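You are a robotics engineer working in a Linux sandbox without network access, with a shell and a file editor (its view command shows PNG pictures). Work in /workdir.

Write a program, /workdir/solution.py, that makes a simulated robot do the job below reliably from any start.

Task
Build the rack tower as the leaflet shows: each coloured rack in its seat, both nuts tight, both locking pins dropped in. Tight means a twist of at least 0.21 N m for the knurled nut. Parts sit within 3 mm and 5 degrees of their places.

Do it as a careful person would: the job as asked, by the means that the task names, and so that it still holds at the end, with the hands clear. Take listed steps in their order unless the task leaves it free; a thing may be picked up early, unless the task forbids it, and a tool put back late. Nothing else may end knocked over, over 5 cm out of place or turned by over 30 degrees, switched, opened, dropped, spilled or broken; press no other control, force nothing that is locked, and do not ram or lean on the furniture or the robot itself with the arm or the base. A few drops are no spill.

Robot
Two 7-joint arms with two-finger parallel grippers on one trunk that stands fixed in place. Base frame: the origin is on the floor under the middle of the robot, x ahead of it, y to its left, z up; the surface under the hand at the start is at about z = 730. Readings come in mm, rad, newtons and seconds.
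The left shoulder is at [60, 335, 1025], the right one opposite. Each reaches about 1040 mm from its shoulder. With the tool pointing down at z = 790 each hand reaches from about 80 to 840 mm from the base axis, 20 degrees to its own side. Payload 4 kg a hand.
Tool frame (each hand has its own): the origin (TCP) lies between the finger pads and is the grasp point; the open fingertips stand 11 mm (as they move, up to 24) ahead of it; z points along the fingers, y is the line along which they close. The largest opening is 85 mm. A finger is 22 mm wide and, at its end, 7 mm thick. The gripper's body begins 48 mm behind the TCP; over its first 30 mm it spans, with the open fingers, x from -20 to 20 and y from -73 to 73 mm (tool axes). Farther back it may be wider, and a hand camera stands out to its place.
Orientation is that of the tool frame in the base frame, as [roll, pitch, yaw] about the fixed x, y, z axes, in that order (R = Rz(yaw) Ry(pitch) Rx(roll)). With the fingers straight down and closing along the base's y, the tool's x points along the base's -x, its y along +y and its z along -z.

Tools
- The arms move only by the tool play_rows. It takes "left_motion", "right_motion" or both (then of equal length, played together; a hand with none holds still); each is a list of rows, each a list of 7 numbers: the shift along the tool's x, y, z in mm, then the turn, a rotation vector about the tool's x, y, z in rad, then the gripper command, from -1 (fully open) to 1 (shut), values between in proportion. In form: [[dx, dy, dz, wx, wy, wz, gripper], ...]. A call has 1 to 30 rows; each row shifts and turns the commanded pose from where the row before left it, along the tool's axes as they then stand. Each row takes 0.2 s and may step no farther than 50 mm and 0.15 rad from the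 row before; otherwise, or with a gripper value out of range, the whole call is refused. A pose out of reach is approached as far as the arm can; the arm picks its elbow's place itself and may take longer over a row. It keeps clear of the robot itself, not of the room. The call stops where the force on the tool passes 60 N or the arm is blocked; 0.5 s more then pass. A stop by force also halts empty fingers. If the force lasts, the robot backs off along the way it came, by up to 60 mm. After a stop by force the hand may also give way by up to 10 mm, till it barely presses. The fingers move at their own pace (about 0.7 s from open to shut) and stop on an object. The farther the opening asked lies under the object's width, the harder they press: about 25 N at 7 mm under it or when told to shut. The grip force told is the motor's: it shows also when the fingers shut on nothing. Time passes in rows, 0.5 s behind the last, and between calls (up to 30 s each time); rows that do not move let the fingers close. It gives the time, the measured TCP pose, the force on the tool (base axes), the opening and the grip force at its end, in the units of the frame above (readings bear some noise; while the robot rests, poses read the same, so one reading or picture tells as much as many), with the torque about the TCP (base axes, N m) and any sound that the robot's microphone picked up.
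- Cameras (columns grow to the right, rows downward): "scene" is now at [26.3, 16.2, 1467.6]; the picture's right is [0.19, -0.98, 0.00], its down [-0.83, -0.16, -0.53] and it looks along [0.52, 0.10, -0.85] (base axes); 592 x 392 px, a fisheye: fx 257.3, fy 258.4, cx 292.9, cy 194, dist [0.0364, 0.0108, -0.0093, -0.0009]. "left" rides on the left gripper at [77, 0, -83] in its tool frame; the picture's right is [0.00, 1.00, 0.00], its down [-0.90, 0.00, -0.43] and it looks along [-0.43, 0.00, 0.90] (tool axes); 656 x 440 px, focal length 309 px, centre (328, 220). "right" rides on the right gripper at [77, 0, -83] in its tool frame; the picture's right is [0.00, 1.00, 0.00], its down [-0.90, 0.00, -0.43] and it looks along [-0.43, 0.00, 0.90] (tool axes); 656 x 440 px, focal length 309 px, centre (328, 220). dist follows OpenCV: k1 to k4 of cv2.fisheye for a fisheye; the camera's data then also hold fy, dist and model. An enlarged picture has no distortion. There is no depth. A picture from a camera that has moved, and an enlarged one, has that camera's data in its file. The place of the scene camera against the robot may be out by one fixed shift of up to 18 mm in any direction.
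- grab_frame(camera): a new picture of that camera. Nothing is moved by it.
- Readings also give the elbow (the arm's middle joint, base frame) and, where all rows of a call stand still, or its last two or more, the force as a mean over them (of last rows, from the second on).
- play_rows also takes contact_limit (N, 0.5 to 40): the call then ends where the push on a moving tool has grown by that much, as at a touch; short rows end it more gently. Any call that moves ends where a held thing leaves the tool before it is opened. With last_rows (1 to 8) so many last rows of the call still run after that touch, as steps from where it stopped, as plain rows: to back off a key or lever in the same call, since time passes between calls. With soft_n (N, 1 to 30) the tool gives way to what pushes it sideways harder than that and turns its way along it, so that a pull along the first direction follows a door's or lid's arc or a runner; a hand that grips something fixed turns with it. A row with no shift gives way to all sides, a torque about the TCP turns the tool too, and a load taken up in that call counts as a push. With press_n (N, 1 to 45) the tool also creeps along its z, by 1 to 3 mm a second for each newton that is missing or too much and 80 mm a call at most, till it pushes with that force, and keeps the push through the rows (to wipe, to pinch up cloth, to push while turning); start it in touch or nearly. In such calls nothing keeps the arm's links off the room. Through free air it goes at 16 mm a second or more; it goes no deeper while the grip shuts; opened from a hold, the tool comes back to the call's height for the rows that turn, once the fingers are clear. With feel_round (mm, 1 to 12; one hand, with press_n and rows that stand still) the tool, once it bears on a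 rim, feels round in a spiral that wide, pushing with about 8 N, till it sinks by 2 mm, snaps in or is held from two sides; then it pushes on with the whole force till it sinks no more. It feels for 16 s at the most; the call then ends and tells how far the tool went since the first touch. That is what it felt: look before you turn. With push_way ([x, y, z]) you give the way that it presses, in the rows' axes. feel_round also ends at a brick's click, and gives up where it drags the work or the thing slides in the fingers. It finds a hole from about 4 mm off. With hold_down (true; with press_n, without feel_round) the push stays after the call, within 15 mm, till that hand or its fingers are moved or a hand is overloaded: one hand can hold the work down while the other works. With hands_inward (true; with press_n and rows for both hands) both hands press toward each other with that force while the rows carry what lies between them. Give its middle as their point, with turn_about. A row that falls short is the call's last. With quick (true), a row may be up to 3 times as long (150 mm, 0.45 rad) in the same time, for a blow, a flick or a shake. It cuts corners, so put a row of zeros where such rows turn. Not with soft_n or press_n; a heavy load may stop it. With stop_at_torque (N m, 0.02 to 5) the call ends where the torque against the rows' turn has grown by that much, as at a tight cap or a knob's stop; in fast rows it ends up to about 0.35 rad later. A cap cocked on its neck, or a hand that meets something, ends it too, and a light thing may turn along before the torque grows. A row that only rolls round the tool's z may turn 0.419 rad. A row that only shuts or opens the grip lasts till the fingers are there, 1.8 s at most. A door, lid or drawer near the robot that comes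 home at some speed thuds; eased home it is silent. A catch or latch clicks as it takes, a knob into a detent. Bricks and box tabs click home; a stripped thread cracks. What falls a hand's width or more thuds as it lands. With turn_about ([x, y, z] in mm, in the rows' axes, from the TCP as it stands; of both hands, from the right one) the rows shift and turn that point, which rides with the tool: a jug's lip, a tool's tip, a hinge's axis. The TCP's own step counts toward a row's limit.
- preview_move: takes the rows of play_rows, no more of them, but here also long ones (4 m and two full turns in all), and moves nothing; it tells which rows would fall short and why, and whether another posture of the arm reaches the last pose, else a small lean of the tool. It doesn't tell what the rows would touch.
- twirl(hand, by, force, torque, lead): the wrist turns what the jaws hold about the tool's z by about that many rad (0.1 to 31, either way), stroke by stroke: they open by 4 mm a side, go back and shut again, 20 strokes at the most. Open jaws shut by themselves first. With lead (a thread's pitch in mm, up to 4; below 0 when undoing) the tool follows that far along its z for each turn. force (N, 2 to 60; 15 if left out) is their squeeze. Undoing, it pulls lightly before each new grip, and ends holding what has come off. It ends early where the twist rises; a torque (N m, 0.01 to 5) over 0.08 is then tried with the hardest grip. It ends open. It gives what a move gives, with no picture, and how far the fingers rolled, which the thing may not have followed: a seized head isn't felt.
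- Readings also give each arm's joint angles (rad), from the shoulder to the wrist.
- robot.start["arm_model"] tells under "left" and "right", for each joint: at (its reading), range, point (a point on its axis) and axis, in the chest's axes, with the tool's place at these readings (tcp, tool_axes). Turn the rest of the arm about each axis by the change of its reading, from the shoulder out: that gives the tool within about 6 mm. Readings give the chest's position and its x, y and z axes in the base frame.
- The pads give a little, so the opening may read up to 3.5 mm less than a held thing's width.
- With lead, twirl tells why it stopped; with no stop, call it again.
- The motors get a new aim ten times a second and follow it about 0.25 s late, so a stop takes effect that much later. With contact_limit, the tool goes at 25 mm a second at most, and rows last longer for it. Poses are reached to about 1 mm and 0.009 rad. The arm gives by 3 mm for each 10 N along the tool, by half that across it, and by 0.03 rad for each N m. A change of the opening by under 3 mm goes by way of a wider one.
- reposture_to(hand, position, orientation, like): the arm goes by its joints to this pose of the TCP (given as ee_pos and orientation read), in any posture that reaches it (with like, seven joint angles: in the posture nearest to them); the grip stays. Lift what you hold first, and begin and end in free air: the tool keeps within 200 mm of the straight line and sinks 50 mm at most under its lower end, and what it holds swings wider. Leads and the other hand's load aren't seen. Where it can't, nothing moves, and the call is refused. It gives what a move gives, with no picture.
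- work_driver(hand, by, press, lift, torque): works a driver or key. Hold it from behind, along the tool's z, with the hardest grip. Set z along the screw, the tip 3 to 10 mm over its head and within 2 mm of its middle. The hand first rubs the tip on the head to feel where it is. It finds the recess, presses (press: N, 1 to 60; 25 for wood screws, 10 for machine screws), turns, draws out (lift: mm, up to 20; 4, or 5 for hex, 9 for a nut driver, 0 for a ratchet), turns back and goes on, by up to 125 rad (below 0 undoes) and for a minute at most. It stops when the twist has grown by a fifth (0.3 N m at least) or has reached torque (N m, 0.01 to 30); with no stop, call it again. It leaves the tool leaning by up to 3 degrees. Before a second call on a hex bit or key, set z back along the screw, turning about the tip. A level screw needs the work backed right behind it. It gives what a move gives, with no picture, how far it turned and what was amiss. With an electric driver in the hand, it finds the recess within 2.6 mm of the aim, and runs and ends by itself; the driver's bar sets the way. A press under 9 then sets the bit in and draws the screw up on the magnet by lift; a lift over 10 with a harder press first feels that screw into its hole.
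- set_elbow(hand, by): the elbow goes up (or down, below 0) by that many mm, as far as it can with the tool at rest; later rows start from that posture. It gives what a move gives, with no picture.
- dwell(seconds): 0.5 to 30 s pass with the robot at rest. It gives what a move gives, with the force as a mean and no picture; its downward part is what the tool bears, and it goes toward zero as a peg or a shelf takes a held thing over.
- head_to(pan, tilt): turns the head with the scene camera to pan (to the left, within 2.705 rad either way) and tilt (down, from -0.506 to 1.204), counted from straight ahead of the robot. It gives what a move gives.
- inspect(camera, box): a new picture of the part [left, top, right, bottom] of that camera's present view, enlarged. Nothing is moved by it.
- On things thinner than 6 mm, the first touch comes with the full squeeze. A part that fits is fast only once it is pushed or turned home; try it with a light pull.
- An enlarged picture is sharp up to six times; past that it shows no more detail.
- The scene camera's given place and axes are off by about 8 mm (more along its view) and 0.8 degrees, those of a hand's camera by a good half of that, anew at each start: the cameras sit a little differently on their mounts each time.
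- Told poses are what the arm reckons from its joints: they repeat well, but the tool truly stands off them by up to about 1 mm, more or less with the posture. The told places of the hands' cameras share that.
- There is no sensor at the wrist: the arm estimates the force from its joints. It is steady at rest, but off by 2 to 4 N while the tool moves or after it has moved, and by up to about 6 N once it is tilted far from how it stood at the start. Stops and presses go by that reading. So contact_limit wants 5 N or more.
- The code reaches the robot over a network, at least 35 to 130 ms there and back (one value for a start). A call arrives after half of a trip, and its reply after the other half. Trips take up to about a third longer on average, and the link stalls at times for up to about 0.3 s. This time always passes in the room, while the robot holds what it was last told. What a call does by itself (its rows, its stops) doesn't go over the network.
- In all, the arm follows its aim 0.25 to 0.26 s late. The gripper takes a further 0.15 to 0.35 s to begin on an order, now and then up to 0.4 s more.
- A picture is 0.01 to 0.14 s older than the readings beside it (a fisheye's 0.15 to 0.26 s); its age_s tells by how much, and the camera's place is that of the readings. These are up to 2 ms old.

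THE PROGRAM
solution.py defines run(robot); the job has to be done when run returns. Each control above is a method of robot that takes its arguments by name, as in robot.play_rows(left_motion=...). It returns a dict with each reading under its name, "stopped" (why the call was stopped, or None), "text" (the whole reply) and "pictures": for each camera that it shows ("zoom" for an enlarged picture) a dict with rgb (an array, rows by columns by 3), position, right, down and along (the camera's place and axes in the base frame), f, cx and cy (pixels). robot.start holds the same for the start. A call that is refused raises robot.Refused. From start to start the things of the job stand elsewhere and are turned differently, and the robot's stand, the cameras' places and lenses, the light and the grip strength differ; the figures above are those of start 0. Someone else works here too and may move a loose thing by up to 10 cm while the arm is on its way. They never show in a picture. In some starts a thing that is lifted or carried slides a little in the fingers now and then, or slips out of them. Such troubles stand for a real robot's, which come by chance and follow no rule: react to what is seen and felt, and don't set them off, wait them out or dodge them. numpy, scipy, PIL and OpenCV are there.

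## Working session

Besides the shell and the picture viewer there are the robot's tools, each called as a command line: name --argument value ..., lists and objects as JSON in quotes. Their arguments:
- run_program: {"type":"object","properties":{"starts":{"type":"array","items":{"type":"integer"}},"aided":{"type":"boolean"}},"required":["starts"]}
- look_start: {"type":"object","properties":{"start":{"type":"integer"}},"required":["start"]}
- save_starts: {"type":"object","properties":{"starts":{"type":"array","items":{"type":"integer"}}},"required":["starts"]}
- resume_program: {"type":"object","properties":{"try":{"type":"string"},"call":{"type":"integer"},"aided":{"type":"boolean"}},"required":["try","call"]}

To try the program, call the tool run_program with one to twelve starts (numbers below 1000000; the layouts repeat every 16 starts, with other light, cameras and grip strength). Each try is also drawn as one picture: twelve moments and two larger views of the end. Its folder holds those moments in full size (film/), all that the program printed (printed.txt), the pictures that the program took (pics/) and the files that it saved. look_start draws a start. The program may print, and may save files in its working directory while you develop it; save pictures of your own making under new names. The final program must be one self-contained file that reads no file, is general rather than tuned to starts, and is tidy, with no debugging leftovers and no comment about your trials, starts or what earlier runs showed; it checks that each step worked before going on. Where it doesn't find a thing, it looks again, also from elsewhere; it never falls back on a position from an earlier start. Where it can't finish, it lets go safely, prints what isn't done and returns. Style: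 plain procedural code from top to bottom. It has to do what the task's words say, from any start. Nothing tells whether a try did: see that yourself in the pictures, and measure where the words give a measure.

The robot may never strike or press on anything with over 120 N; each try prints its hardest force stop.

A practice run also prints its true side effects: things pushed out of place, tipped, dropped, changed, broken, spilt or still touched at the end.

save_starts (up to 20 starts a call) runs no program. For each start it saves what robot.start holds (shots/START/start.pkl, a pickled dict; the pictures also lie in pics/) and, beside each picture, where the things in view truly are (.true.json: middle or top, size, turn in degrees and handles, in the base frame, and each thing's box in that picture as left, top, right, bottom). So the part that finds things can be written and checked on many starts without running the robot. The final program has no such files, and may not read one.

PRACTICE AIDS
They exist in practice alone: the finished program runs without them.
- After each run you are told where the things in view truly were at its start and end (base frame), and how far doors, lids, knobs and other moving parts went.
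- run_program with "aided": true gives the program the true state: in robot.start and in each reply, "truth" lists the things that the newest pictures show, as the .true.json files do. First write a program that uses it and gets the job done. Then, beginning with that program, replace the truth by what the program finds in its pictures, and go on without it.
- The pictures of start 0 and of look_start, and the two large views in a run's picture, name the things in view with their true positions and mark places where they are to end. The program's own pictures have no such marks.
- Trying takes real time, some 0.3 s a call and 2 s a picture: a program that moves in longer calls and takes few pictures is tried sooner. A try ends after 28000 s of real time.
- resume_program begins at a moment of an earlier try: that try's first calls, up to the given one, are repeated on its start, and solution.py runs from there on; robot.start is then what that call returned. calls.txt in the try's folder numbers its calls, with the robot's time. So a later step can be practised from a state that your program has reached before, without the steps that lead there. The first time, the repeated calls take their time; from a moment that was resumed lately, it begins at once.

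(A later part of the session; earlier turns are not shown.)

```bash
cd /workdir; cat src/e_find.py
```

```text
# ------------------------------------------------------------------ finding things

AREA, CELL = np.array([[200, -620], [1040, 740]]), 2.0
PAINTS = ("dark", "bright", "red")
UPRIGHT = np.eye(4)
COLOURS = {"red": (1, 0.44, 0.54), "yellow": (1, 0.92, 0.52), "green": (0.44, 1, 0.75), "blue": (0.34, 0.55, 1),
           "pink": (0.99, 0.63, 0.92), "white": (0.9, 0.95, 1)}


def tumbled(kind, *tilts):
    """How a plate may lie after a fall, tilted by so many degrees about x and y."""
    for about_x, about_y in tilts:
        pose = turn("x", rad(about_x)) @ turn("y", rad(about_y))
        low, high = np.percentile(place_of(pose, MODELS[kind]["edges"][:, :3])[:, 2], (0, 100))
        yield shift(z=-low) @ pose, (), tuple(range(8, int(high - low) + 4, 16)), range(0, 360, 4)


# How each kind of thing may lie: its pose on a surface, those surfaces above the table, the heights at
# which its outline is sought, and the turns to try. Without surfaces, it lies so only after a fall.
LIES = {
    "base": [(UPRIGHT, (MAT - 12, MAT, MAT + 12), (16,), range(-45, 46, 3))],
    "leaflet": [(turn("y", rad(30)), (0,), (8, 48, 88), range(-30, 31, 2))],
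    "shelf": [(UPRIGHT, (0, MAT, RESTS), (8,), range(0, 360, 3)),
              *tumbled("shelf", (12, 180), (-12, 180), (0, 110), (0, -135))],
    "top plate": [(UPRIGHT, (0, MAT, RESTS), (8,), range(0, 360, 3)), *tumbled("top plate", (0, 128), (0, -143))],
    "rack": [(UPRIGHT, (0, MAT), (24, 40), range(0, 180, 10)),
             (shift(-22, 0, 26.3) @ turn("y", np.pi / 2), (), (48,), range(0, 360, 10)),
             (shift(0, 22, 40.8) @ turn("x", np.pi / 2), (), (80,), range(0, 360, 10)),
             (shift(0, 0, 43.5) @ turn("x", np.pi), (), (40,), range(0, 180, 10))],
    "spacer": [(UPRIGHT, (0, MAT), (16, 40), (0,)),
               (shift(-21, 0, 10.15) @ turn("y", np.pi / 2), (0, MAT), (8,), range(0, 180, 15))],
    "nut": [(UPRIGHT, (0, MAT), (16,), (0,)),
            (shift(-11.5, 0, 15) @ turn("y", np.pi / 2), (0, MAT), (16,), range(0, 180, 15))],
    "pin": [(shift(-169, 0, 2.5) @ turn("y", rad(88.2)), (0, MAT), (8,), range(0, 360, 3))]}


def open_part(view):
    """The part of a picture that the gripper doesn't cover."""
    if "open" not in view:
        height, width = view["rgb"].shape[:2]
        u, v = np.meshgrid(np.arange(2, width, 4), np.arange(2, height, 4))
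        rays = np.dstack([(np.dstack([u, v]) - view["centre"]) / view["f"], np.ones(u.shape)]).reshape(-1, 3)
        covered = hidden(place_of(view["camera"], 300 * rays), view["camera"][:3, 3], solids_at([view["gripper"]]))
        free = cv2.erode(1 - covered.reshape(u.shape).astype(np.float32), np.ones((5, 5)), borderValue=0)
        view["open"] = cv2.resize(free, (width, height))
    return view["open"]


def plan_maps(views, z, area):
    """A level plane as the views show it: the direction of its edges (two maps), and each of the PAINTS."""
    size = tuple(int(n) for n in (area[1] - area[0]) / CELL)
    total, seen = np.zeros(size[::-1] + (5,), np.float32), np.zeros(size[::-1], np.float32)
    plane = np.array([[CELL, 0, area[0, 0]], [0, CELL, area[0, 1]], [0, 0, z], [0, 0, 1]])
    for view in views:
        lens = np.array([[view["f"], 0, view["centre"][0]], [0, view["f"], view["centre"][1]], [0, 0, 1]])
        warp = lens @ inv(view["camera"])[:3] @ plane
        weight, tone = (cv2.warpPerspective(image, warp, size, flags=cv2.INTER_LINEAR | cv2.WARP_INVERSE_MAP)
                        for image in (open_part(view), view["tone"]))
        x, y = np.arange(size[0]), np.arange(size[1])[:, None]
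        depth = warp[2, 0] * x + warp[2, 1] * y + warp[2, 2]
        weight *= (depth > 60) * np.minimum(1, (view["camera"][2, 3] - z) / np.maximum(depth, 1))
        left, top, width, height = cv2.boundingRect((weight > 0).astype(np.uint8))
        if min(width, height) < 5:
            continue
        window = np.s_[top:top + height, left:left + width]
        tone, weight = tone[window], weight[window]
        gx, gy = cv2.Sobel(tone, cv2.CV_32F, 1, 0, scale=1 / 8), cv2.Sobel(tone, cv2.CV_32F, 0, 1, scale=1 / 8)
        xx, yy, xy = (np.einsum("ijk,ijk->ij", a, b) for a, b in ((gx, gx), (gy, gy), (gx, gy)))
        red, green, blue = cv2.split(tone)
        light = np.maximum(np.maximum(red, green), blue)
        around = cv2.morphologyEx(cv2.blur(light, (3, 3)), cv2.MORPH_CLOSE, np.ones((19, 19)))
        energy = xx + yy + 0.3
        coloured = (light - np.minimum(np.minimum(red, green), blue) - 2.5) / 2.5
        knobbly = cv2.blur((xx + yy) / energy, (5, 5)) * np.clip(light / 4 - 2, 0, 1) * 1.5
        paints = [2.2 * (1 - light / (around + 1)), np.maximum(coloured, knobbly),
                  2.5 * (red - np.maximum(green, blue)) / (red + 1)]
        maps = cv2.merge([(xx - yy) / energy, 2 * xy / energy] + [np.clip(paint, 0, 1) for paint in paints])
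        total[window] += maps * weight[..., None]
        seen[window] += weight
    return cv2.GaussianBlur(total / (seen[..., None] + 0.3), (0, 0), 0.8)


def stencil(model, pose, height):
    """What a model at the origin would show in the plan maps of a height."""
    edges = outline(model, place_of(inv(pose), (0, 0, 5000)))
    points, ways = place_of(pose, edges[:, :3]), edges[:, 3:] @ pose[:3, :3].T
    reach = int(norm(points[:, :2], axis=1).max() / CELL) + 5
    maps = np.zeros((2 * reach + 1, 2 * reach + 1, 5), np.float32)
    keep = (np.abs(points[:, 2] - height) < 7) & (np.abs(ways[:, 2]) < 0.9)
    keep &= ~hidden(points, np.array([0, 0, 5000]), solids_at([(model["solids"], pose)]))
    if model["paint"] == "bright":
        keep &= edges[:, 2] < 30
    double = 2 * np.arctan2(ways[keep, 1], ways[keep, 0])
    columns, rows = (np.rint(points[keep, :2] / CELL).astype(int) + reach).T
    np.add.at(maps[..., :2], (rows, columns), -np.column_stack([np.cos(double), np.sin(double)]) / max(keep.sum(), 1))
    if model["paint"]:
        x, y = np.meshgrid(*[np.arange(-reach, reach + 1) * CELL] * 2)
        gap = distances(np.column_stack([x.ravel(), y.ravel(), np.full(x.size, height)]),
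                        solids_at([(model["solids"], pose)])).reshape(x.shape)
        inside, ring = gap < 0.6, (gap > 2) & (gap < 8)
        maps[..., 2 + PAINTS.index(model["paint"])] = inside / inside.sum() - ring / ring.sum()
    return maps


def candidates(kind, views, area, count, maps, ground=None):
    """The likeliest poses of a kind of thing in an area; maps keeps the plan maps for the next kind.

    With ground, a height map of the area, the thing may have fallen onto anything there.
    """
    model, found = MODELS[kind], []
    for lie, surfaces, heights, yaws in LIES[kind]:
        levels = dict.fromkeys(TABLE_Z + np.array(surfaces, int), 1)
        if ground is not None:
            nearby = cv2.dilate(ground, np.ones((int(np.ptp(model["skin"], axis=0).max() / CELL),) * 2))
            highest = min(int(ground.max()), TABLE_Z + (RESTS if kind in PLATES and not surfaces else 176))
            levels = {z: (ground < z + 13) & (nearby > z - 5) for z in range(TABLE_Z, highest + 5, MAT)}
        for z, height in product(levels, heights):
            if z + height not in maps:
                maps[z + height] = cv2.split(plan_maps(views, z + height, area))
        best, chosen = {}, {}
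        for yaw in yaws if levels else ():
            stencils = [cv2.split(stencil(model, turn("z", rad(yaw)) @ lie, height)) for height in heights]
            for z, allowed in levels.items():
                score = allowed * sum(cv2.filter2D(plan, -1, kernel, borderType=cv2.BORDER_CONSTANT)
                                      for height, kernels in zip(heights, stencils)
                                      for plan, kernel in zip(maps[z + height], kernels) if kernel.any()) / len(heights)
                chosen[z] = np.where(score > best.get(z, -1), yaw, chosen.get(z, 0))
                best[z] = np.maximum(score, best.get(z, -1))
        if best:
            level, score = np.argmax(list(best.values()), 0), np.max(list(best.values()), 0)
            peaks = np.argwhere((score == cv2.dilate(score, np.ones((9, 9)))) & (score > 0.1))
            for row, column in peaks[np.argsort(-score[tuple(peaks.T)])[:count]]:
                z = list(best)[level[row, column]]
                pose = shift(*(area[0] + CELL * np.array([column, row])), z) @ turn("z", rad(chosen[z][row, column]))
                found.append((score[row, column], pose @ lie))
    return sorted(found, key=lambda entry: -entry[0])


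def around(pose, reach):
    return pose[:2, 3] + np.array([[-reach], [reach]])


def base_in(view, guess):
    """The base as one view shows it by its told camera, which may be well out, and its support."""
    model, alone = MODELS["base"], [dict(view, camera=view["told"])]
    fits = [fit(model, pose, alone, [], (8, 8, 12, 0.015, 0.015, 0.03), (6, 4, 3, 2, 1.5))
            for _, pose in candidates("base", alone, around(guess, 170), 3, {})
            if apart(pose, guess)[0] < 45]
    return max([(support(model, pose, alone, [])[0], pose) for pose in fits], key=lambda f: f[0], default=(0, guess))


def showing(views, point, count):
    """The nearest views that have a point in their open part."""
    def shows(view):
        uv = project(view, np.array([point]))
        return in_picture(view, uv)[0] and sample(open_part(view), uv)[0] > 0.5
    return sorted(filter(shows, views), key=lambda view: norm(view["camera"][:3, 3] - point))[:count]


def find_base(views):
    for _, guess in candidates("base", views, AREA, 6, {}):
        for view in showing(views, guess[:3, 3], 4):
            share, pose = base_in(view, guess)
            if share > 0.6:
                return shift(*pose[:2, 3], TABLE_Z + MAT) @ turn("z", yaw_of(pose))
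    return None


def calibrate(views, base):
    """Fit the base and the open pads to all views, and so for each hand the error of its arm and its camera's mount."""
    model = MODELS["base"]
    singles = [(view, *base_in(view, base)) for view in showing(views, base[:3, 3], 20)]
    views = [view for view, share, _ in singles if share > 0.5]
    if min(sum(view["hand"] == hand for view in views) for hand in HANDS) < 3:
        return None
    matches = [match_edges(model, pose, dict(view, camera=view["told"]), [], 1.5)
               for view, share, pose in singles if share > 0.5]
    sigma = np.r_[15, 15, 0.02, 1e-4, 1e-4, 0.05, [0.8, 0.8, 0.5, 5, 5, 8, 0.01, 0.01, 0.01] * 2,
                  [0.4, 0.4, 0.4, 0.001, 0.001, 0.001] * len(views)]

    def errors(x):
        return {hand: (shift(*own[:3]), small(own[3:])) for hand, own in zip(HANDS, x[6:24].reshape(2, 9))}

    def relation(x):
        """The base in each camera's frame, then the tool."""
        of = errors(x)
        mounted = [view["told"] @ of[view["hand"]][1] for view in views]
        return ([inv(of[view["hand"]][0] @ camera @ small(own)) @ base @ small(x[:6])
                 for view, camera, own in zip(views, mounted, x[24:].reshape(-1, 6))]
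                + [inv(camera) @ view["tool"] for view, camera in zip(views, mounted)])

    x = np.zeros(len(sigma))
    for noise in (20, 5, 1.5, 0.9, 0.6, 0.4, 0.3):
        if noise < 1:
            matches = [match_edges(each, pose, dict(view, camera=UPRIGHT, gripper=(OPEN_PADS["solids"], tool)), [], 3 * noise)
                       for each, pose, view, tool in zip([model] * len(views) + [OPEN_PADS] * len(views), relation(x),
                                                         views * 2, relation(x)[len(views):] * 2)]
        x = solve(matches, relation, x, sigma, noise)
    return base @ small(x[:6]), errors(x)


def tone_at(points, views, others):
    """The usual colour of points in the views, as square roots."""
    tones = [np.zeros((0, 3))]
    for view in views:
        uv = project(view, points)
        seen = in_picture(view, uv) & ~hidden(points, view["camera"][:3, 3], solids_at([view["gripper"]] + others))
        if seen.any():
            tones.append(sample(view["tone"], uv[seen]))
    tones = np.vstack(tones)
    return np.median(tones, axis=0) if len(tones) else np.ones(3)


def tone_of(model, pose, views, others):
    points = model["skin"][::max(1, len(model["skin"]) // 150)]
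    points = points + 0.15 * (model["middle"] - points) * (model["paint"] is not None)
    return tone_at(place_of(pose, points), views, others)


def likeness(tones, name):
    """By how much tones are nearer to one of the COLOURS than to all the rest."""
    hues = tones / tones.max(-1, keepdims=True)
    gaps = {other: norm(hues - np.float32(colour), axis=-1) for other, colour in COLOURS.items()}
    return np.min([gap for other, gap in gaps.items() if other != name], axis=0) - gaps[name]


def at_rest(model, pose, others):
    """The pose that a thing at that place would sink to, on the table and on what is low enough to bear it."""
    axes, middles, half, is_round = solids_at(others)
    heights = place_of(pose, model["skin"])[:, 2]
    low = middles[:, 2] + (np.abs(axes[:, 2]) * half).sum(1) < heights.min() + max(0.45 * np.ptp(heights), 18)
    low[0] = True
    ground = axes[low], middles[low], half[low], is_round[low]
    for _ in range(2):
        middle = place_of(pose, model["middle"])
        points = place_of(pose, model["skin"])
        points = points[points[:, 2] < points[:, 2].min() + 25]
        gaps = points[:, 2] - heights_over(points[:, :2], ground, TABLE_Z)
        z, by_x, by_y = linprog((1, 0, 0), -np.column_stack([np.ones(len(points)), (points - middle)[:, :2]]), gaps,
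                                bounds=[(None, None), (-0.3, 0.3), (-0.3, 0.3)]).x
        pose = frame(middle) @ small((0, 0, z, by_y, -by_x, 0)) @ frame(-middle) @ pose
    return pose


def settled(model, pose, views, others, reaches):
    """A thing's pose fitted in plan; on flat ground its height and tilt are taken from that."""
    rest = at_rest(model, pose, others)
    sunk = norm(place_of(rest, model["skin"]) - place_of(pose, model["skin"]), axis=1).max()
    if abs(np.sin(2 * lean_of(rest))) < 0.08 and sunk < 5.5:
        return fit(model, rest, views, others, (4, 4, 0.02, 2e-4, 2e-4, 0.08), reaches)
    return fit(model, shift(z=max(TABLE_Z - place_of(pose, model["skin"])[:, 2].min(), 0)) @ pose, views, others,
               (4, 4, 0.1, 0.004, 0.004, 0.08), reaches)


def collar_down(pose, views, others):
    """A nut's pose with its brass collar at the end where the views show it."""
    collar, head = MODELS["nut"]["solids"][:, None]
    poses = pose, pose @ shift(z=23) @ turn("x", np.pi)
    tones = [tone_at(place_of(each, surface(collar, 3)), views, others + [(head, each)]) for each in poses]
    warmth = [(tone[0] - tone[2]) / tone.max() for tone in tones]
    return poses[int(warmth[1] > max(warmth[0], 0.05))]


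def best_fit(model, starts, views, others, sigma, reaches):
    """The best supported of the fits from several poses, and its support."""
    fits = [fit(model, start, views, others, sigma, reaches) for start in starts]
    return max(((pose, support(model, pose, views, others)[0]) for pose in fits), key=lambda entry: entry[1])


def edge_on(pose, view):
    """Whether a view shows a plate as little more than a line, which any straight edge would match."""
    eye = place_of(inv(pose), view["camera"][:3, 3])
    return abs(eye[2]) < 0.3 * norm(eye)


def refine(kind, pose, views, others):
    """Fit a thing from a rough pose. Gives the pose and its support."""
    model = MODELS[kind]
    views = showing(views, place_of(pose, model["middle"] * (1, 1, 0.3 if kind in ("leaflet", "pin") else 1)), 6)
    if kind in PLATES:
        views = [view for view in views if not edge_on(pose, view)]
    if kind == "leaflet":
        return best_fit(model, [pose], views, others, (6, 6, 0.1, 0.005, 0.005, 0.1), (6, 4, 3, 2, 1.5))
    if kind == "pin" and lean_of(pose) < 0.8:
        leans = [(a, b) for a in np.arange(-3, 4) * 0.06 for b in np.arange(-3, 4) * 0.06 if np.hypot(a, b) < 0.2]
        starts = [pose @ small((0, 0, 0, a, b, 0)) for a, b in leans]
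        return best_fit(model, starts, views, others, (3, 3, 1, 0.03, 0.03, 0.01), (6, 4, 2, 1.5))
    sigma = (5, 5, 1.5, 0.04, 0.04, 0.1)
    best = best_fit(model, [pose, at_rest(model, pose, others)], views, others, sigma, (6, 4, 3, 2, 1.5))
    pitch, spins = (6, (np.pi,)) if kind in PLATES else (9, (-0.15, 0.15)) if kind == "rack" else (3, ())
    offsets = [(0, 0), (1, 0), (-1, 0), (0, 1), (0, -1)] + [(0, 2.5), (0, -2.5)] * (kind in PLATES)
    for _ in range(3):
        heading = turn("z", np.arctan2(-best[0][0, 1], best[0][1, 1]))
        steps = [shift(*place_of(heading, (pitch * i, pitch * j, 0))) @ best[0] for i, j in offsets]
        spun = [best[0] @ turn("z", spin) for spin in spins]
        starts = [at_rest(model, step, others) for step in steps + spun]
        if kind in PLATES and lean_of(best[0]) > 0.5:
            starts += [each @ shift(x, 0, z) @ turn("y", roll)
                       for each, x, z, roll in product([best[0]] + spun, (-4, 4), (-3, 3), (-0.08, 0.08))]
        again = best_fit(model, starts, views, others, sigma, (4, 3, 2, 1.5))
        if again[1] < best[1] + 0.01:
            break
        best = again
    pose = collar_down(best[0], views, others) if kind == "nut" else best[0]
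    return settled(model, pose, views, others, (2, 1.5)), best[1]


def colour_patches(view, colour):
    """Where a view suits the coloured faces of a rack, and where its white tubes and labels; each from -1 to 1."""
    paint = np.clip(likeness(view["tone"], colour) / 0.1, -1, 1)
    whole = cv2.morphologyEx(paint, cv2.MORPH_CLOSE, np.ones((15, 15)))
    white = np.clip(likeness(view["tone"], "white") / 0.1, -1, 1) * 0.5 - 0.3
    return np.dstack([0.7 * whole + 0.3 * paint, np.maximum(1.1 * whole - 0.4 * paint, white)]) * open_part(view)[..., None]


def on_table(points, board):
    x, y, _ = place_of(inv(board), points).T
    return (TABLE_X[0] < x) & (x < TABLE_X[1]) & (TABLE_Y[0] < y) & (y < TABLE_Y[1])


def painted(views, patches, points, blur):
    return np.array([sample(cv2.GaussianBlur(patch, (0, 0), blur), project(view, points))
                     for view, patch in zip(views, patches)])


def cover_patches(views, patches, tries, spreads):
    """Vary tries, each a rack's middle and a quaternion, till one covers the patches best. Gives its pose and cover."""
    eyes = np.array([view["camera"][:3, 3] for view in views])
    face = np.array(list(product(BOTH, *[np.linspace(-0.85, 0.85, 7)] * 2)))
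    faces, half = np.vstack([np.roll(face, axis, 1) for axis in range(3)]), np.array([26.3, 40.8, 22])
    x, y, z = np.abs(faces + (0, 0, 0.3)).T
    white = (x == 1) & (y < 0.6) & (z < 0.5) | (faces[:, 2] > 0.1) & (faces[:, 2] < 0.7)
    faces[faces[:, 2] > 0.1, :2] *= 0.85
    random, count = np.random.default_rng(0), len(tries)
    for spread in spreads:
        tries[:, 3:] /= norm(tries[:, 3:], axis=1, keepdims=True)
        tries = np.repeat(tries, 10, 0) + spread * random.normal(0, [9] * 3 + [0.15] * 4, (10 * count, 7))
        axes = Rotation.from_quat(tries[:, 3:]).as_matrix()
        paint = painted(views, patches, faces * half @ axes.swapaxes(1, 2) + tries[:, None, :3], 2 + 2 * spread)
        paint = np.where(white, paint[..., 1], paint[..., 0]).reshape(len(views), -1, 3, 2, 49).mean(4)
        sights = eyes - tries[:, None, :3]
        areas = np.maximum((sights @ axes / half / norm(sights, axis=2, keepdims=True) ** 3)[..., None] * BOTH, 0)
        scores = np.einsum("vtas,tvas->t", paint, areas)
        tries = tries[np.argsort(-scores)[:count]]
    return frame(tries[0, :3], axes[scores.argmax()]), scores.max() / areas[scores.argmax()].sum()


def fallen_rack(colour, views, others):
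    """A rack that may lie any way up, found by its colour. Gives a list of at most one (kind, pose, support)."""
    model, middle = MODELS["rack"], frame(MODELS["rack"]["middle"])
    (x0, y0), (x1, y1) = AREA
    spots = np.mgrid[x0:x1:10, y0:y1:10, TABLE_Z + 20:TABLE_Z + 230:10].reshape(3, -1, 21).transpose(1, 2, 0)
    patches = [colour_patches(view, colour) for view in views]
    scores = (painted(views, patches, spots, 12) - 0.7 * painted(views, patches, spots, 45))[..., 0].sum(0)
    spots = spots.reshape(-1, 3)[np.argsort(-scores.ravel())[:1500]]
    spots = spots[(distances(spots, solids_at(others)) > 10) & on_table(spots, others[0][1])]
    views = showing(views, spots[0], 5) if len(spots) else []
    if len(views) < 2:
        return []
    patches = [colour_patches(view, colour) for view in views]
    tries = np.hstack([np.tile(spots[0], (300, 1)), np.random.default_rng(0).normal(size=(300, 4))])
    first, _ = cover_patches(views, patches, tries, 0.75 ** np.arange(7))
    found = []
    for roll in rad([0, 90, 180, 270]):
        start = np.r_[first[:3, 3], Rotation.from_matrix((first @ turn("y", roll))[:3, :3]).as_quat()]
        rough, cover = cover_patches(views, patches, np.tile(start, (80, 1)), 0.75 ** np.arange(3, 10))
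        if cover > 0.45 and distances(rough[None, :3, 3], solids_at(others))[0] > 12:
            pose, share = refine("rack", rough @ inv(middle), views, others)
            distance, angle = apart(pose @ middle, rough)
            if distance > 7 or angle > 0.2:
                pose = rough @ inv(middle)
                share = support(model, pose, views, others)[0]
            found.append((share + cover + 0.25 * (roll == 0), pose, share))
    _, pose, share = max(found, key=lambda entry: entry[0], default=(0, None, 0))
    return [("rack", pose, share)] if share > 0.25 else []


def clashes(kind, pose, others):
    """Whether a thing would lie in or under the others."""
    skin = MODELS[kind]["skin"]
    points = place_of(pose, skin[::max(1, len(skin) // 100)])
    return (heights_over(points[:, :2], solids_at(others), TABLE_Z) > points[:, 2] + 2).mean() > 0.2


def plausible(kind, pose, views, others, colours):
    """Whether a fitted thing lies on something and has the colour of its kind, a rack one of the given colours."""
    model = MODELS[kind]
    views = showing(views, place_of(pose, model["middle"]), 6)
    points = place_of(pose, model["skin"])
    if kind != "leaflet" and (points[:, 2] - heights_over(points[:, :2], solids_at(others), TABLE_Z)).min() > 6:
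        return False
    if kind == "pin":
        return likeness(tone_at(place_of(pose, circle(0, 0, 169, 3, 12)[:, :3]), views, others), "red") > -0.05
    tone = tone_of(model, pose, views, others)
    if kind == "rack":
        return max(likeness(tone, colour) for colour in colours) > -0.08
    if kind in PLATES:
        return (likeness(tone, "blue") > 0) == (kind == "top plate")
    return kind == "leaflet" or tone.max() < 11


def doubtful(kind, pose):
    """A rack that isn't upright shows few edges, or any that are near its caps."""
    return kind == "rack" and lean_of(pose) > 0.8


def find_things(wanted, colours, views, others, area=AREA, fallen=False):
    """Find up to the wanted number of each kind; the first of the others is the board. Gives (kind, pose, support)."""
    found, maps, wanted, ground = [], {}, dict(wanted), None
    if fallen:
        ground = relief(others)[0][tuple(slice(low, low + int(size / CELL))
                                         for low, size in zip(cells(area[0]), area[1] - area[0]))].T.copy()
    for group in (("leaflet",), PLATES, ("rack",), ("nut", "spacer"), ("pin",)):
        guesses = [(score, kind, pose) for kind in group if wanted.get(kind)
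                   for score, pose in candidates(kind, views, area, 8 + 3 * wanted[kind], maps, ground)]
        fits = []
        for _, kind, pose in sorted(guesses, key=lambda guess: -guess[0]):
            firm = [(k, p) for k, p, share in fits
                    if share > (0.8 if MODELS[k]["paint"] == "dark" else 0.68) and not doubtful(k, p)]
            taken = others[1:] + [(MODELS[k]["solids"], p) for k, p in firm]
            if (sum(k == kind for k, _ in firm) < wanted[kind] + (len(guesses) > 30)
                    and on_table(place_of(pose, MODELS[kind]["middle"]), others[0][1])
                    and not clashes(kind, shift(z=8 * fallen) @ pose, taken)
                    and (kind != "rack" or plausible(kind, shift(z=-8) @ pose, views, others, colours))):
                pose, share = refine(kind, pose, views, others)
                if share > 0.4 and plausible(kind, pose, views, others, colours):
                    fits.append((kind, pose, share))
        for kind, pose, share in sorted(fits, key=lambda entry: 0.25 * doubtful(*entry[:2]) - entry[2]):
            if wanted[kind] and not clashes(kind, pose, others):
                wanted[kind] -= 1
                others = others + [(MODELS[kind]["solids"], pose)]
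                found.append((kind, pose, share))
    return found
```

```bash
cd /workdir; cat src/f_plan.py src/g_move.py
```

```text
# ------------------------------------------------------------------ room to move

FIELD = np.array([[-200, -1000], [1300, 1000]])
MARGINS = (2, 6, 12, 26)
LIFT, HOVER, RELEASE = 35, 70, 10
# With the wrist bent less than this, the tool wanders off its line.
STRAIGHT_WRIST = 0.35


def cells(points):
    index = np.rint((points[..., :2] - FIELD[0]) / CELL).astype(int)
    return np.clip(index, 0, ((FIELD[1] - FIELD[0]) / CELL).astype(int) - 1)


def relief(others):
    """Height maps of the table and the given solids, one widened by each of the MARGINS."""
    heights = np.full(cells(FIELD[1]) + 1, TABLE_Z, np.float32)
    for solids, pose in others:
        for row in solids:
            corners = cells(place_of(pose, surface([np.r_[row[:6], 0]], 1000)))
            window = tuple(slice(low, high + 1) for low, high in zip(corners.min(0), corners.max(0)))
            spots = np.mgrid[window].reshape(2, -1).T * CELL + FIELD[0]
            patch = heights_over(spots, solids_at([(row[None], pose)]), TABLE_Z)
            heights[window] = np.maximum(heights[window], patch.reshape(heights[window].shape))
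    return [cv2.dilate(heights, cv2.getStructuringElement(cv2.MORPH_ELLIPSE, (margin + 1, margin + 1)))
            for margin in MARGINS]


def clearance(poses, points, heights):
    """For each pose, how far the points that ride with it stay above a height map."""
    poses = np.asarray(poses, np.float32)
    world = points.astype(np.float32) @ poses[:, :3, :3].swapaxes(1, 2) + poses[:, None, :3, 3]
    index = cells(world)
    return (world[..., 2] - heights[index[..., 0], index[..., 1]]).min(1)


@cache
def gripper_skin(*openings):
    """Points on the fingers at these openings, and points on the rest of the gripper."""
    fingers = [gripper_solids(opening)[1:FINGER_SOLIDS] for opening in openings]
    solids = gripper_solids(openings[0])
    return (np.vstack([surface(each[[0, 1, 8, 9]], 6) for each in fingers] + [surface(fingers[0], 12)]),
            surface(np.vstack([solids[:1], solids[FINGER_SOLIDS:]]), 12))


def raised(tool, rise):
    """A tool pose moved upward along its finger pads."""
    up = np.array([0, 0, 1]) - tool[2, 1] * tool[:3, 1]
    return frame(rise * up / (norm(up) + 1e-9)) @ tool


def tool_costs(hand, tools, openings, rises, maps):
    """What it costs a hand to come down by the rises onto each tool pose; infinite where it can't."""
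    lean = np.arccos(np.clip(-tools[:, 2, 2], -1, 1))
    cost = np.where((lean < rad(75)) & (np.abs(tools[:, 2, 1]) < 0.72), 0.5 * lean ** 2 + tools[:, 2, 1] ** 2, np.inf)
    above = np.array([raised(tool, rise) for tool, rise in zip(tools, np.broadcast_to(rises, len(tools)))])
    for poses in (tools, above):
        keep = np.isfinite(cost)
        if keep.any():
            joints, strain = postures(hand, poses[keep])
            cost[keep] += strain / 2 + 3 * np.maximum(STRAIGHT_WRIST - np.abs(joints[:, 5]), 0)
    fingers, body = gripper_skin(*openings)
    for poses, points, heights, gap, price in (
            (tools, fingers, maps[0], -0.8, np.inf), (tools, body, maps[1], 5, np.inf),
            (above, fingers, maps[0], 0.8, np.inf), (above, body, maps[1], 5, np.inf),
            (tools, fingers, maps[0], 0.8, 1), (tools, fingers, maps[1], 0.8, 0.5),
            (tools, body, maps[2], 10, 0.5), (tools, body, maps[0], 45, 0.2)):
        keep = np.flatnonzero(np.isfinite(cost))
        if len(keep):
            cost[keep[clearance(poses[keep], points, heights) < gap]] += price
    return cost


# ------------------------------------------------------------------ grips and plans

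ROUGH = 2


def grips(cost, width, gap, bearings, leans, low, inset=10.0, offsets=(0,), rolls=(0,), axes=UPRIGHT):
    """Tool poses in a part's frame, with the fingertips down to the height low and inset past what they hold.

    A grip that costs ROUGH or more serves only to bring the part to a better place.
    """
    tip, found = finger_tip(width), []
    for bearing, lean, offset, roll in product(rad(bearings), rad(leans), offsets, rad(rolls)):
        across = np.sign(lean) * (11 - inset)
        height = low + inset * np.cos(lean) + (11 + abs(across)) * abs(np.sin(lean))
        pose = (axes @ turn("z", bearing) @ pointing((offset, 0, height), 0, lean) @ turn("x", roll)
                @ shift(-across, 0, inset - tip))
        found.append({"cost": cost + abs(offset) / 50 + 3 * abs(roll), "pose": pose, "width": width,
                      "opening": min(width + 2 * gap, 85)})
    return found


def tipped(height, axis, degrees):
    """The axes of a part that is tipped about a point of its own axis."""
    return shift(z=height) @ turn(axis, rad(degrees))


def from_behind(square_grips, rolls):
    """Grips on an overturned plate that is to be handed over; closing turns it square to the pads."""
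    return [dict(grip, cost=grip["cost"] + 2 * abs(roll), squared=inv(grip["pose"]),
                 pose=grip["pose"] @ shift(z=14) @ turn("x", roll) @ shift(z=-14))
            for grip, roll in product(square_grips, rad(rolls))]


# Across the back, or by a long edge beside the handle.
FROM_BEHIND = (
    from_behind(grips(3, 59, 8, [90, -90], [0, 20, -20], -8, offsets=(0, 20, -20), axes=tipped(4, "x", 180)), [0])
    + from_behind([grip for axes in (tipped(4.5, "y", 90), tipped(4.5, "y", -90))
                   for grip in grips(3.5, 8, 10, [90, -90], [0, 10, -10], 14, offsets=(26, -26), axes=axes)],
                  [0, 20, -20, 35, -35]))

GRIPS = {
    "rack": (grips(0, 53, 11, [90], [0, 12, -12, 25, -25], 7, offsets=(0, 10, -10))
             + grips(1, 53, 5, [90], [0, 15, -15, 35, -35], 8, offsets=(0, 11, -11, 24, -24))
             + grips(1.5, 53, 7, [90], [0, 15, -15], 13, offsets=(0, 11, -11))
             + grips(2, 53, 16, [90], [0, 15, -15, 30, -30], 13, rolls=(10, -10))
             + grips(2, 53, 16, [90], [0, 15, -15, 30, -30], 18, rolls=(19, -19))
             + grips(2, 72, 7, [0], [0, 20, -20, 45, -45], 25)
             + [grip for degrees in (45, -45, 135, -135)
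                for grip in grips(2.5, 53, 10, [90], [0], -10, axes=tipped(19, "x", degrees))]
             + [grip for lean in (0, 20, -20, 35, -35)
                for width, axes in ((53, tipped(22, "x", 180)), (44, tipped(22, "y", 90)))
                for grip in grips(3, width, 8, [90], [lean], 5, offsets=(-0.7 * lean,), rolls=(0, 14, -14), axes=axes)]
             + grips(3, 44, 8, [0], [0, 25, -25], 20, rolls=(0, 14, -14), axes=tipped(22, "x", 90))),
    "shelf": (grips(0, 5, 11, [0, 180], [0, 15, -15, 30, -30], 12)
              + grips(2, 5, 14, [0, 180], [0, 20, -20], 18, rolls=(12, -12, 24, -24)) + FROM_BEHIND),
    "top plate": (grips(0, 10, 11, [90, -90], [0, 15, -15, 30, -30], 17)
                  + grips(2, 10, 12, [90, -90], [0, 20, -20], 21, rolls=(12, -12, 24, -24)) + FROM_BEHIND),
    "spacer": (grips(0, 20, 11, [0], [0, 15, 25, 55], 14)
               + grips(0.4, 20, 10, [0], [55], 10, inset=5.4)
               + grips(0.7, 20, 10, [0], [68], 10, inset=5.4)
               + grips(1.2, 20, 5, [0], [0, 25, 55, 68], 16, inset=7)
               + grips(1.5, 20, 5, [0], [55, 68], 10, inset=5.4)
               + grips(2, 20, 8, [0], [-25, -42, -55, -68], 10, inset=5.4)
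               + grips(2.5, 20, 5, [0], [0], -4, inset=4, offsets=(0, 14), axes=tipped(21, "y", 90))
               + grips(2, SPACER, 9, [0], [0, 20, -20, 35, -35], -7.5, inset=5, axes=tipped(21, "x", 90))
               + grips(2.5, SPACER, 5, [0], [0], -2, offsets=(9, -9), axes=tipped(21, "x", 90))),
    "nut": (grips(0, 30, 10, [0], [0], 5) + grips(1, 30, 5, [0], [0], 8)
            + grips(2, 30, 8, [0], [20, -20, 35, -35, 50, -50], 3, inset=7)
            + grips(2.5, 30, 5, [0], [0, 20, -20], 9, inset=5)
            + grips(2.5, 30, 5, [0], [0], -5, inset=5, offsets=(0, 7, -7), axes=tipped(11.5, "y", 90))
            + grips(2.5, 30, 8, [0], [45, -45, 35, -35], -5, axes=tipped(11.5, "y", 180))),
    "pin": (grips(0, 15, 10, [0], [0, 12, 24], 162) + grips(1, 15, 8, [0], [55, 68], 161.5, inset=4.4)
            + grips(2, 15, 8, [0, 180], [0, 20, 35], -5.5, inset=4, axes=tipped(169, "y", 90))
            + grips(2.2, 5, 7, [0], [0, 20, -20], -4, inset=4, offsets=(0, 45, -45), axes=tipped(95, "y", 90))
            + grips(3, 5, 5, [0], [0, 15, -15], -2.2, inset=2, offsets=(0, 45, -45, 80), axes=tipped(95, "y", 90)))}

SPINS = [turn("z", angle) for angle in rad(np.arange(0, 360, 15))]
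SYMMETRIES = {"rack": SPINS[::12], "shelf": SPINS[:1], "top plate": SPINS[:1], "nut": SPINS, "pin": SPINS,
              "spacer": SPINS + [shift(z=SPACER) @ turn("x", np.pi) @ spin for spin in SPINS]}


def takings(kind, pose, maps, failed=()):
    """Every hand and grip that can take a thing, with the turn of its pose that suits it; the cheapest first.

    Tool poses like those that have failed, each given with its hand, cost more.
    """
    found, poses = [], pose @ np.array(SYMMETRIES[kind])
    for hand, grip in product(HANDS, GRIPS[kind]):
        tools = poses @ grip["pose"]
        costs = tool_costs(hand, tools, (grip["opening"], grip["width"]), LIFT, maps)
        for other, tool in failed:
            gaps = np.array([apart(tool, each) for each in tools])
            costs += (0.8 + 0.7 * (other == hand)) * np.exp(-gaps[:, 1] / 0.5) * (gaps[:, 0] < 40)
        if np.isfinite(costs.min()):
            found.append({"cost": costs.min() + grip["cost"], "hand": hand, "grip": grip, "pose": poses[costs.argmin()]})
    return sorted(found, key=lambda taking: taking["cost"])


def best_put(hand, kind, goal, grip, maps, near=None):
    """The cost of putting a held thing at a goal, and its pose when it is let go."""
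    shorts = np.repeat(goal["shorts"], len(SYMMETRIES[kind]))
    poses = np.array([shift(z=short) @ goal["pose"] @ same for short in goal["shorts"] for same in SYMMETRIES[kind]])
    tools = poses @ grip["pose"]
    costs = tool_costs(hand, tools, (grip["width"] + RELEASE, grip["width"]), goal["rise"] - shorts, maps) + shorts / 20
    if near is not None:
        costs += [0.1 * apart(near, tool)[1] for tool in tools]
    return costs.min(), poses[costs.argmin()]


def best_move(kind, options, goal, maps, bound=np.inf):
    """The best of the ways to take a thing that also bring it to the goal, or None."""
    best = None
    for option in options:
        hand, grip = option["hand"], option["grip"]
        if option["cost"] < bound and not (goal["seat"] and grip["cost"] >= ROUGH):
            if "squared" in grip:
                hand, grip = OTHER[hand], GRIPS[kind][0]
            cost = option["cost"] + best_put(hand, kind, goal, grip, maps)[0]
            if cost < bound:
                bound, best = cost, dict(option, cost=cost, goal=goal)
    return best


def free_spots(kind, lie, yaws, board, maps):
    """Goals on the mat, with room around them, where a thing can lie for a while; the handiest first."""
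    poses = [shift(x, y) @ turn("z", rad(yaw)) for x in range(MAT_X[0] + 27, MAT_X[1], 25)
             for y in range(-375, 376, 25) for yaw in range(0, max(yaws) + 1, 45)]
    poses = board @ np.array(poses + [shift(x, REST_Y, RESTS - MAT) for x in REST_X if kind in PLATES])
    sole = place_of(lie, MODELS[kind]["skin"][::3]) * (1, 1, 0)
    free = (clearance(poses, sole, maps[2]) > -1) & (clearance(poses, sole, 2 * board[2, 3] - maps[0]) > -1)
    bother = (np.abs(poses[:, 1, 3] - 0.3 * board[1, 3]) + 2 * np.abs(poses[:, 0, 3] - 450)
              + 200 * (clearance(poses, sole, maps[3]) < -10))
    spots = []
    for pose in poses[free][bother[free].argsort()]:
        if len(spots) < 30 and all(np.dot(apart(pose, other), (1 / 80, 1)) > 0.7 for other in spots):
            spots.append(pose)
    return [{"pose": pose @ lie, "rise": LIFT, "shorts": [0, 2, 4], "seat": False} for pose in spots]


def plan_move(kind, pose, goal, board, maps, failed, later=None):
    """How to bring a thing toward its goal: straight there, or else first to a free spot. None if neither works.

    With later, the height maps of a later time, the thing goes to a spot that will still serve then.
    """
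    options = takings(kind, pose, maps, failed)
    best = None if later else best_move(kind, options, goal, maps)
    for lie, _, _, yaws in LIES[kind]:
        if not options or best and best["cost"] < max(5, options[0]["cost"] + 4 * (not best["goal"]["seat"])):
            break
        for spot in free_spots(kind, lie, yaws, board, later or maps):
            bound = best["cost"] - 1 if best else np.inf
            first = best_move(kind, options, spot, maps, bound)
            if first:
                second = best_move(kind, takings(kind, spot["pose"], later or maps), goal, maps, bound - first["cost"])
                cost = first["cost"] + 1 + (second["cost"] if second else 15 + 3 * lean_of(lie))
                best = dict(first, cost=cost) if cost < bound + 1 else best
                if cost < options[0]["cost"] + 3.5:
                    break
    return best


# ------------------------------------------------------------------ the leaflet's steps

LEVELS = (("blue", "red"), ("yellow", "green"), ("white", "pink"))
COVERS = (("shelf", SHELF), ("shelf", SHELF), ("top plate", TOP_PLATE))


def leaflet_steps():
    """The parts in their order: kind, name, and the place in the base's frame."""
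    steps, z = [], BASE_TOP
    for colours, pocket, (cover, thickness) in zip(LEVELS, POCKETS, COVERS):
        steps += [("spacer", "spacer", (0, side * ROD_Y, z)) for side in BOTH]
        steps += [("rack", colour + " rack", (0, side * SEAT_Y, z - pocket)) for colour, side in zip(colours, BOTH)]
        steps.append((cover, cover, (0, 0, z + SPACER)))
        z += SPACER + thickness
    steps += [("nut", "nut", (0, side * ROD_Y, z)) for side in BOTH]
    return steps + [("pin", "pin", (PIN_X, side * SEAT_Y, z - 160)) for side in BOTH]


def seat_goal(kind, place, base):
    """A seat in the tower: how high a part must rise to be clear of it, and how far short it may be let go."""
    rise = {"rack": 38, "pin": 175, "nut": ROD_TOP + 8 - place[2]}.get(kind, ROD_TOP + 15 - place[2])
    return {"pose": base @ shift(*place), "rise": rise, "seat": True,
            "shorts": [0, 12, 24, 36] if kind == "spacer" else [0] if kind == "nut" else [0, 3]}


# ------------------------------------------------------------------ moving and looking

CAMERA = shift(77, 0, -83) @ turn("y", rad(-25.5))
ALOFT = 1100


def tool_of(job, hand):
    axes = Rotation.from_euler("xyz", job.now[hand + "_orientation"]).as_matrix()
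    return job.errors[hand][0] @ frame(job.now[hand + "_ee_pos"], axes)


def joints_of(job, hand):
    return np.array(job.now[hand + "_joint angles"])


def width_of(job, hand):
    return job.now[hand + "_gripper_width"]


def scene(job, without=None):
    """The solids of all that is known to stand on the table, the board first."""
    return job.fixed + [(MODELS[thing["kind"]]["solids"], thing["pose"]) for thing in job.things
                        if thing is not without and thing["state"] != "held"]


def rows_through(job, hand, poses):
    rows, start = [], tool_of(job, hand)
    for goal in poses:
        distance, angle = apart(start, goal)
        count = int(np.ceil(max(distance / 49, angle / 0.148) - 1e-3))
        way, spin = goal[:3, 3] - start[:3, 3], rotation_vector(inv(start) @ goal)
        for _ in range(count):
            row = np.r_[way @ start[:3, :3], spin] / count
            start = start @ small(row)
            rows.append([*map(float, row), 1 - 2 * job.opening[hand] / 85])
    return rows


def play(job, hand, rows, **options):
    """Play rows; gives why they were stopped, or None."""
    for first in range(0, len(rows), 30):
        job.now = job.robot.play_rows(**{hand + "_motion": rows[first:first + 30]}, **options)
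        if job.now["stopped"]:
            return job.now["stopped"]
    return None


def move(job, hand, *poses, **options):
    return play(job, hand, rows_through(job, hand, poses), **options)


def set_fingers(job, hand, opening):
    job.opening[hand] = opening
    play(job, hand, [[0.0] * 6 + [1 - 2 * opening / 85]])


def route(job, hand, goal):
    """Tool poses that follow an even turn of the joints to the goal, lifted over all that is in the way."""
    now = joints_of(job, hand)
    change = posture(hand, goal, now) - now
    error = step_of(inv(tool_at(hand, now)) @ tool_of(job, hand))

    def path(count):
        return [tool_at(hand, now + share * change) @ small((1 - share) * error) for share in np.linspace(0, 1, count + 1)]

    fine = path(20)
    poses = path(int(np.ceil(20 * max(max(np.divide(apart(a, b), (44, 0.135))) for a, b in zip(fine, fine[1:])) + 0.01)))
    points = list(gripper_skin(5 * round(max(job.opening[hand], width_of(job, hand)) / 5)))
    heights, gap = relief(scene(job))[3], 20
    if job.held and job.held["hand"] == hand:
        points.append(place_of(job.held["pose"], MODELS[job.held["thing"]["kind"]]["skin"]))
        gap += 12 * (job.held["thing"]["kind"] == "rack")
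    for _ in range(3):
        need = np.pad(np.maximum(gap - clearance(poses, np.vstack(points), heights), 0), 1)
        hump = np.minimum(np.maximum.accumulate(need)[2:], np.maximum.accumulate(need[::-1])[:1:-1])
        poses = [within_reach(hand, shift(z=rise) @ pose) if rise else pose for rise, pose in zip(hump, poses)]
    return poses + [goal]


def change_posture(job, hand, goal):
    """Go by the joints, high above everything, into the posture that a goal needs."""
    height = ALOFT + 140 * bool(job.held and job.held["thing"]["kind"] == "pin")
    tool = tool_of(job, hand)
    move(job, hand, shift(z=40) @ tool, within_reach(hand, shift(z=max(height - tool[2, 3], 40)) @ tool))
    joints = posture(hand, goal)
    while tool_at(hand, joints)[2, 3] < height and abs(joints[3]) > 0.3:
        joints[[1, 3]] -= 0.03 * np.sign(joints[[1, 3]])
    high = tool_at(hand, joints)
    if min(high[2, 3], tool_of(job, hand)[2, 3]) > height - 60:
        with suppress(job.robot.Refused):
            job.now = job.robot.reposture_to(hand=hand, position=high[:3, 3].tolist(), like=joints.tolist(),
                                             orientation=Rotation.from_matrix(high[:3, :3]).as_euler("xyz").tolist())


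def travel(job, hand, goal):
    """Bring a hand through free air to a pose. Gives whether it got there."""
    other = OTHER[hand]
    idle = not job.held or job.held["hand"] == hand
    if idle and apart(tool_of(job, other), parking(other))[0] > 30 and apart(goal, parking(hand))[0] > 0:
        park(job, other)
    changes = 0
    for _ in range(6):
        rows = rows_through(job, hand, route(job, hand, goal))
        stuck = rows and any("fall short" in key for key in job.robot.preview_move(**{hand + "_motion": rows[:30]}))
        if not stuck and play(job, hand, rows[:30]):
            return False
        distance, angle = apart(tool_of(job, hand), goal)
        if distance < 8 and angle < 0.05:
            return True
        if stuck or len(rows) <= 30 and (distance > 40 or angle > 0.2):
            if changes == 2:
                return False
            changes += 1
            change_posture(job, hand, goal)
    return False


def parking(hand):
    return pointing((330, 520 * SIDE[hand], 1120), rad(20 * SIDE[hand]))


def park(job, hand):
    return travel(job, hand, parking(hand))


def look(job, hand):
    job.now = job.robot.dwell(seconds=0.5)
    picture = job.robot.grab_frame(camera=hand)["pictures"][hand]
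    return corrected(job, make_view(picture, hand, tool_of(job, hand), width_of(job, hand)))


def corrected(job, view):
    """A view with the errors of its arm and its camera's mount taken out."""
    offset, mount = job.errors[view["hand"]]
    view.pop("open", None)
    return dict(view, camera=offset @ view["told"] @ mount)


def look_at(job, hand, target, wishes):
    """Views of a point, as near as the arm can get to each wish: swing (None: along x), lean and distance."""
    views, maps = [], relief(scene(job))
    straight = np.arctan2(*(target - shoulder(hand))[1::-1])
    job.opening[hand] = 85
    for swing, lean, distance in wishes:
        options = list(product((1, 0.6, 0.3), (0, 10, -10, 20, -20, 35), (0, 60, 120)))
        tools = []
        for share, more, farther in options:
            tool = pointing((0, 0, 0), 0 if swing is None else straight + share * rad(swing), rad(lean + more))
            tools.append(frame(target - place_of(tool @ CAMERA, (0, 0, distance + farther))) @ tool)
        costs = tool_costs(hand, np.array(tools), (85,), 0, maps[2:] + maps[3:])
        costs += [2 - 2 * share + abs(more) / 10 + farther / 40 for share, more, farther in options]
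        if np.isfinite(costs.min()) and travel(job, hand, tools[costs.argmin()]):
            views.append(look(job, hand))
    return views
```

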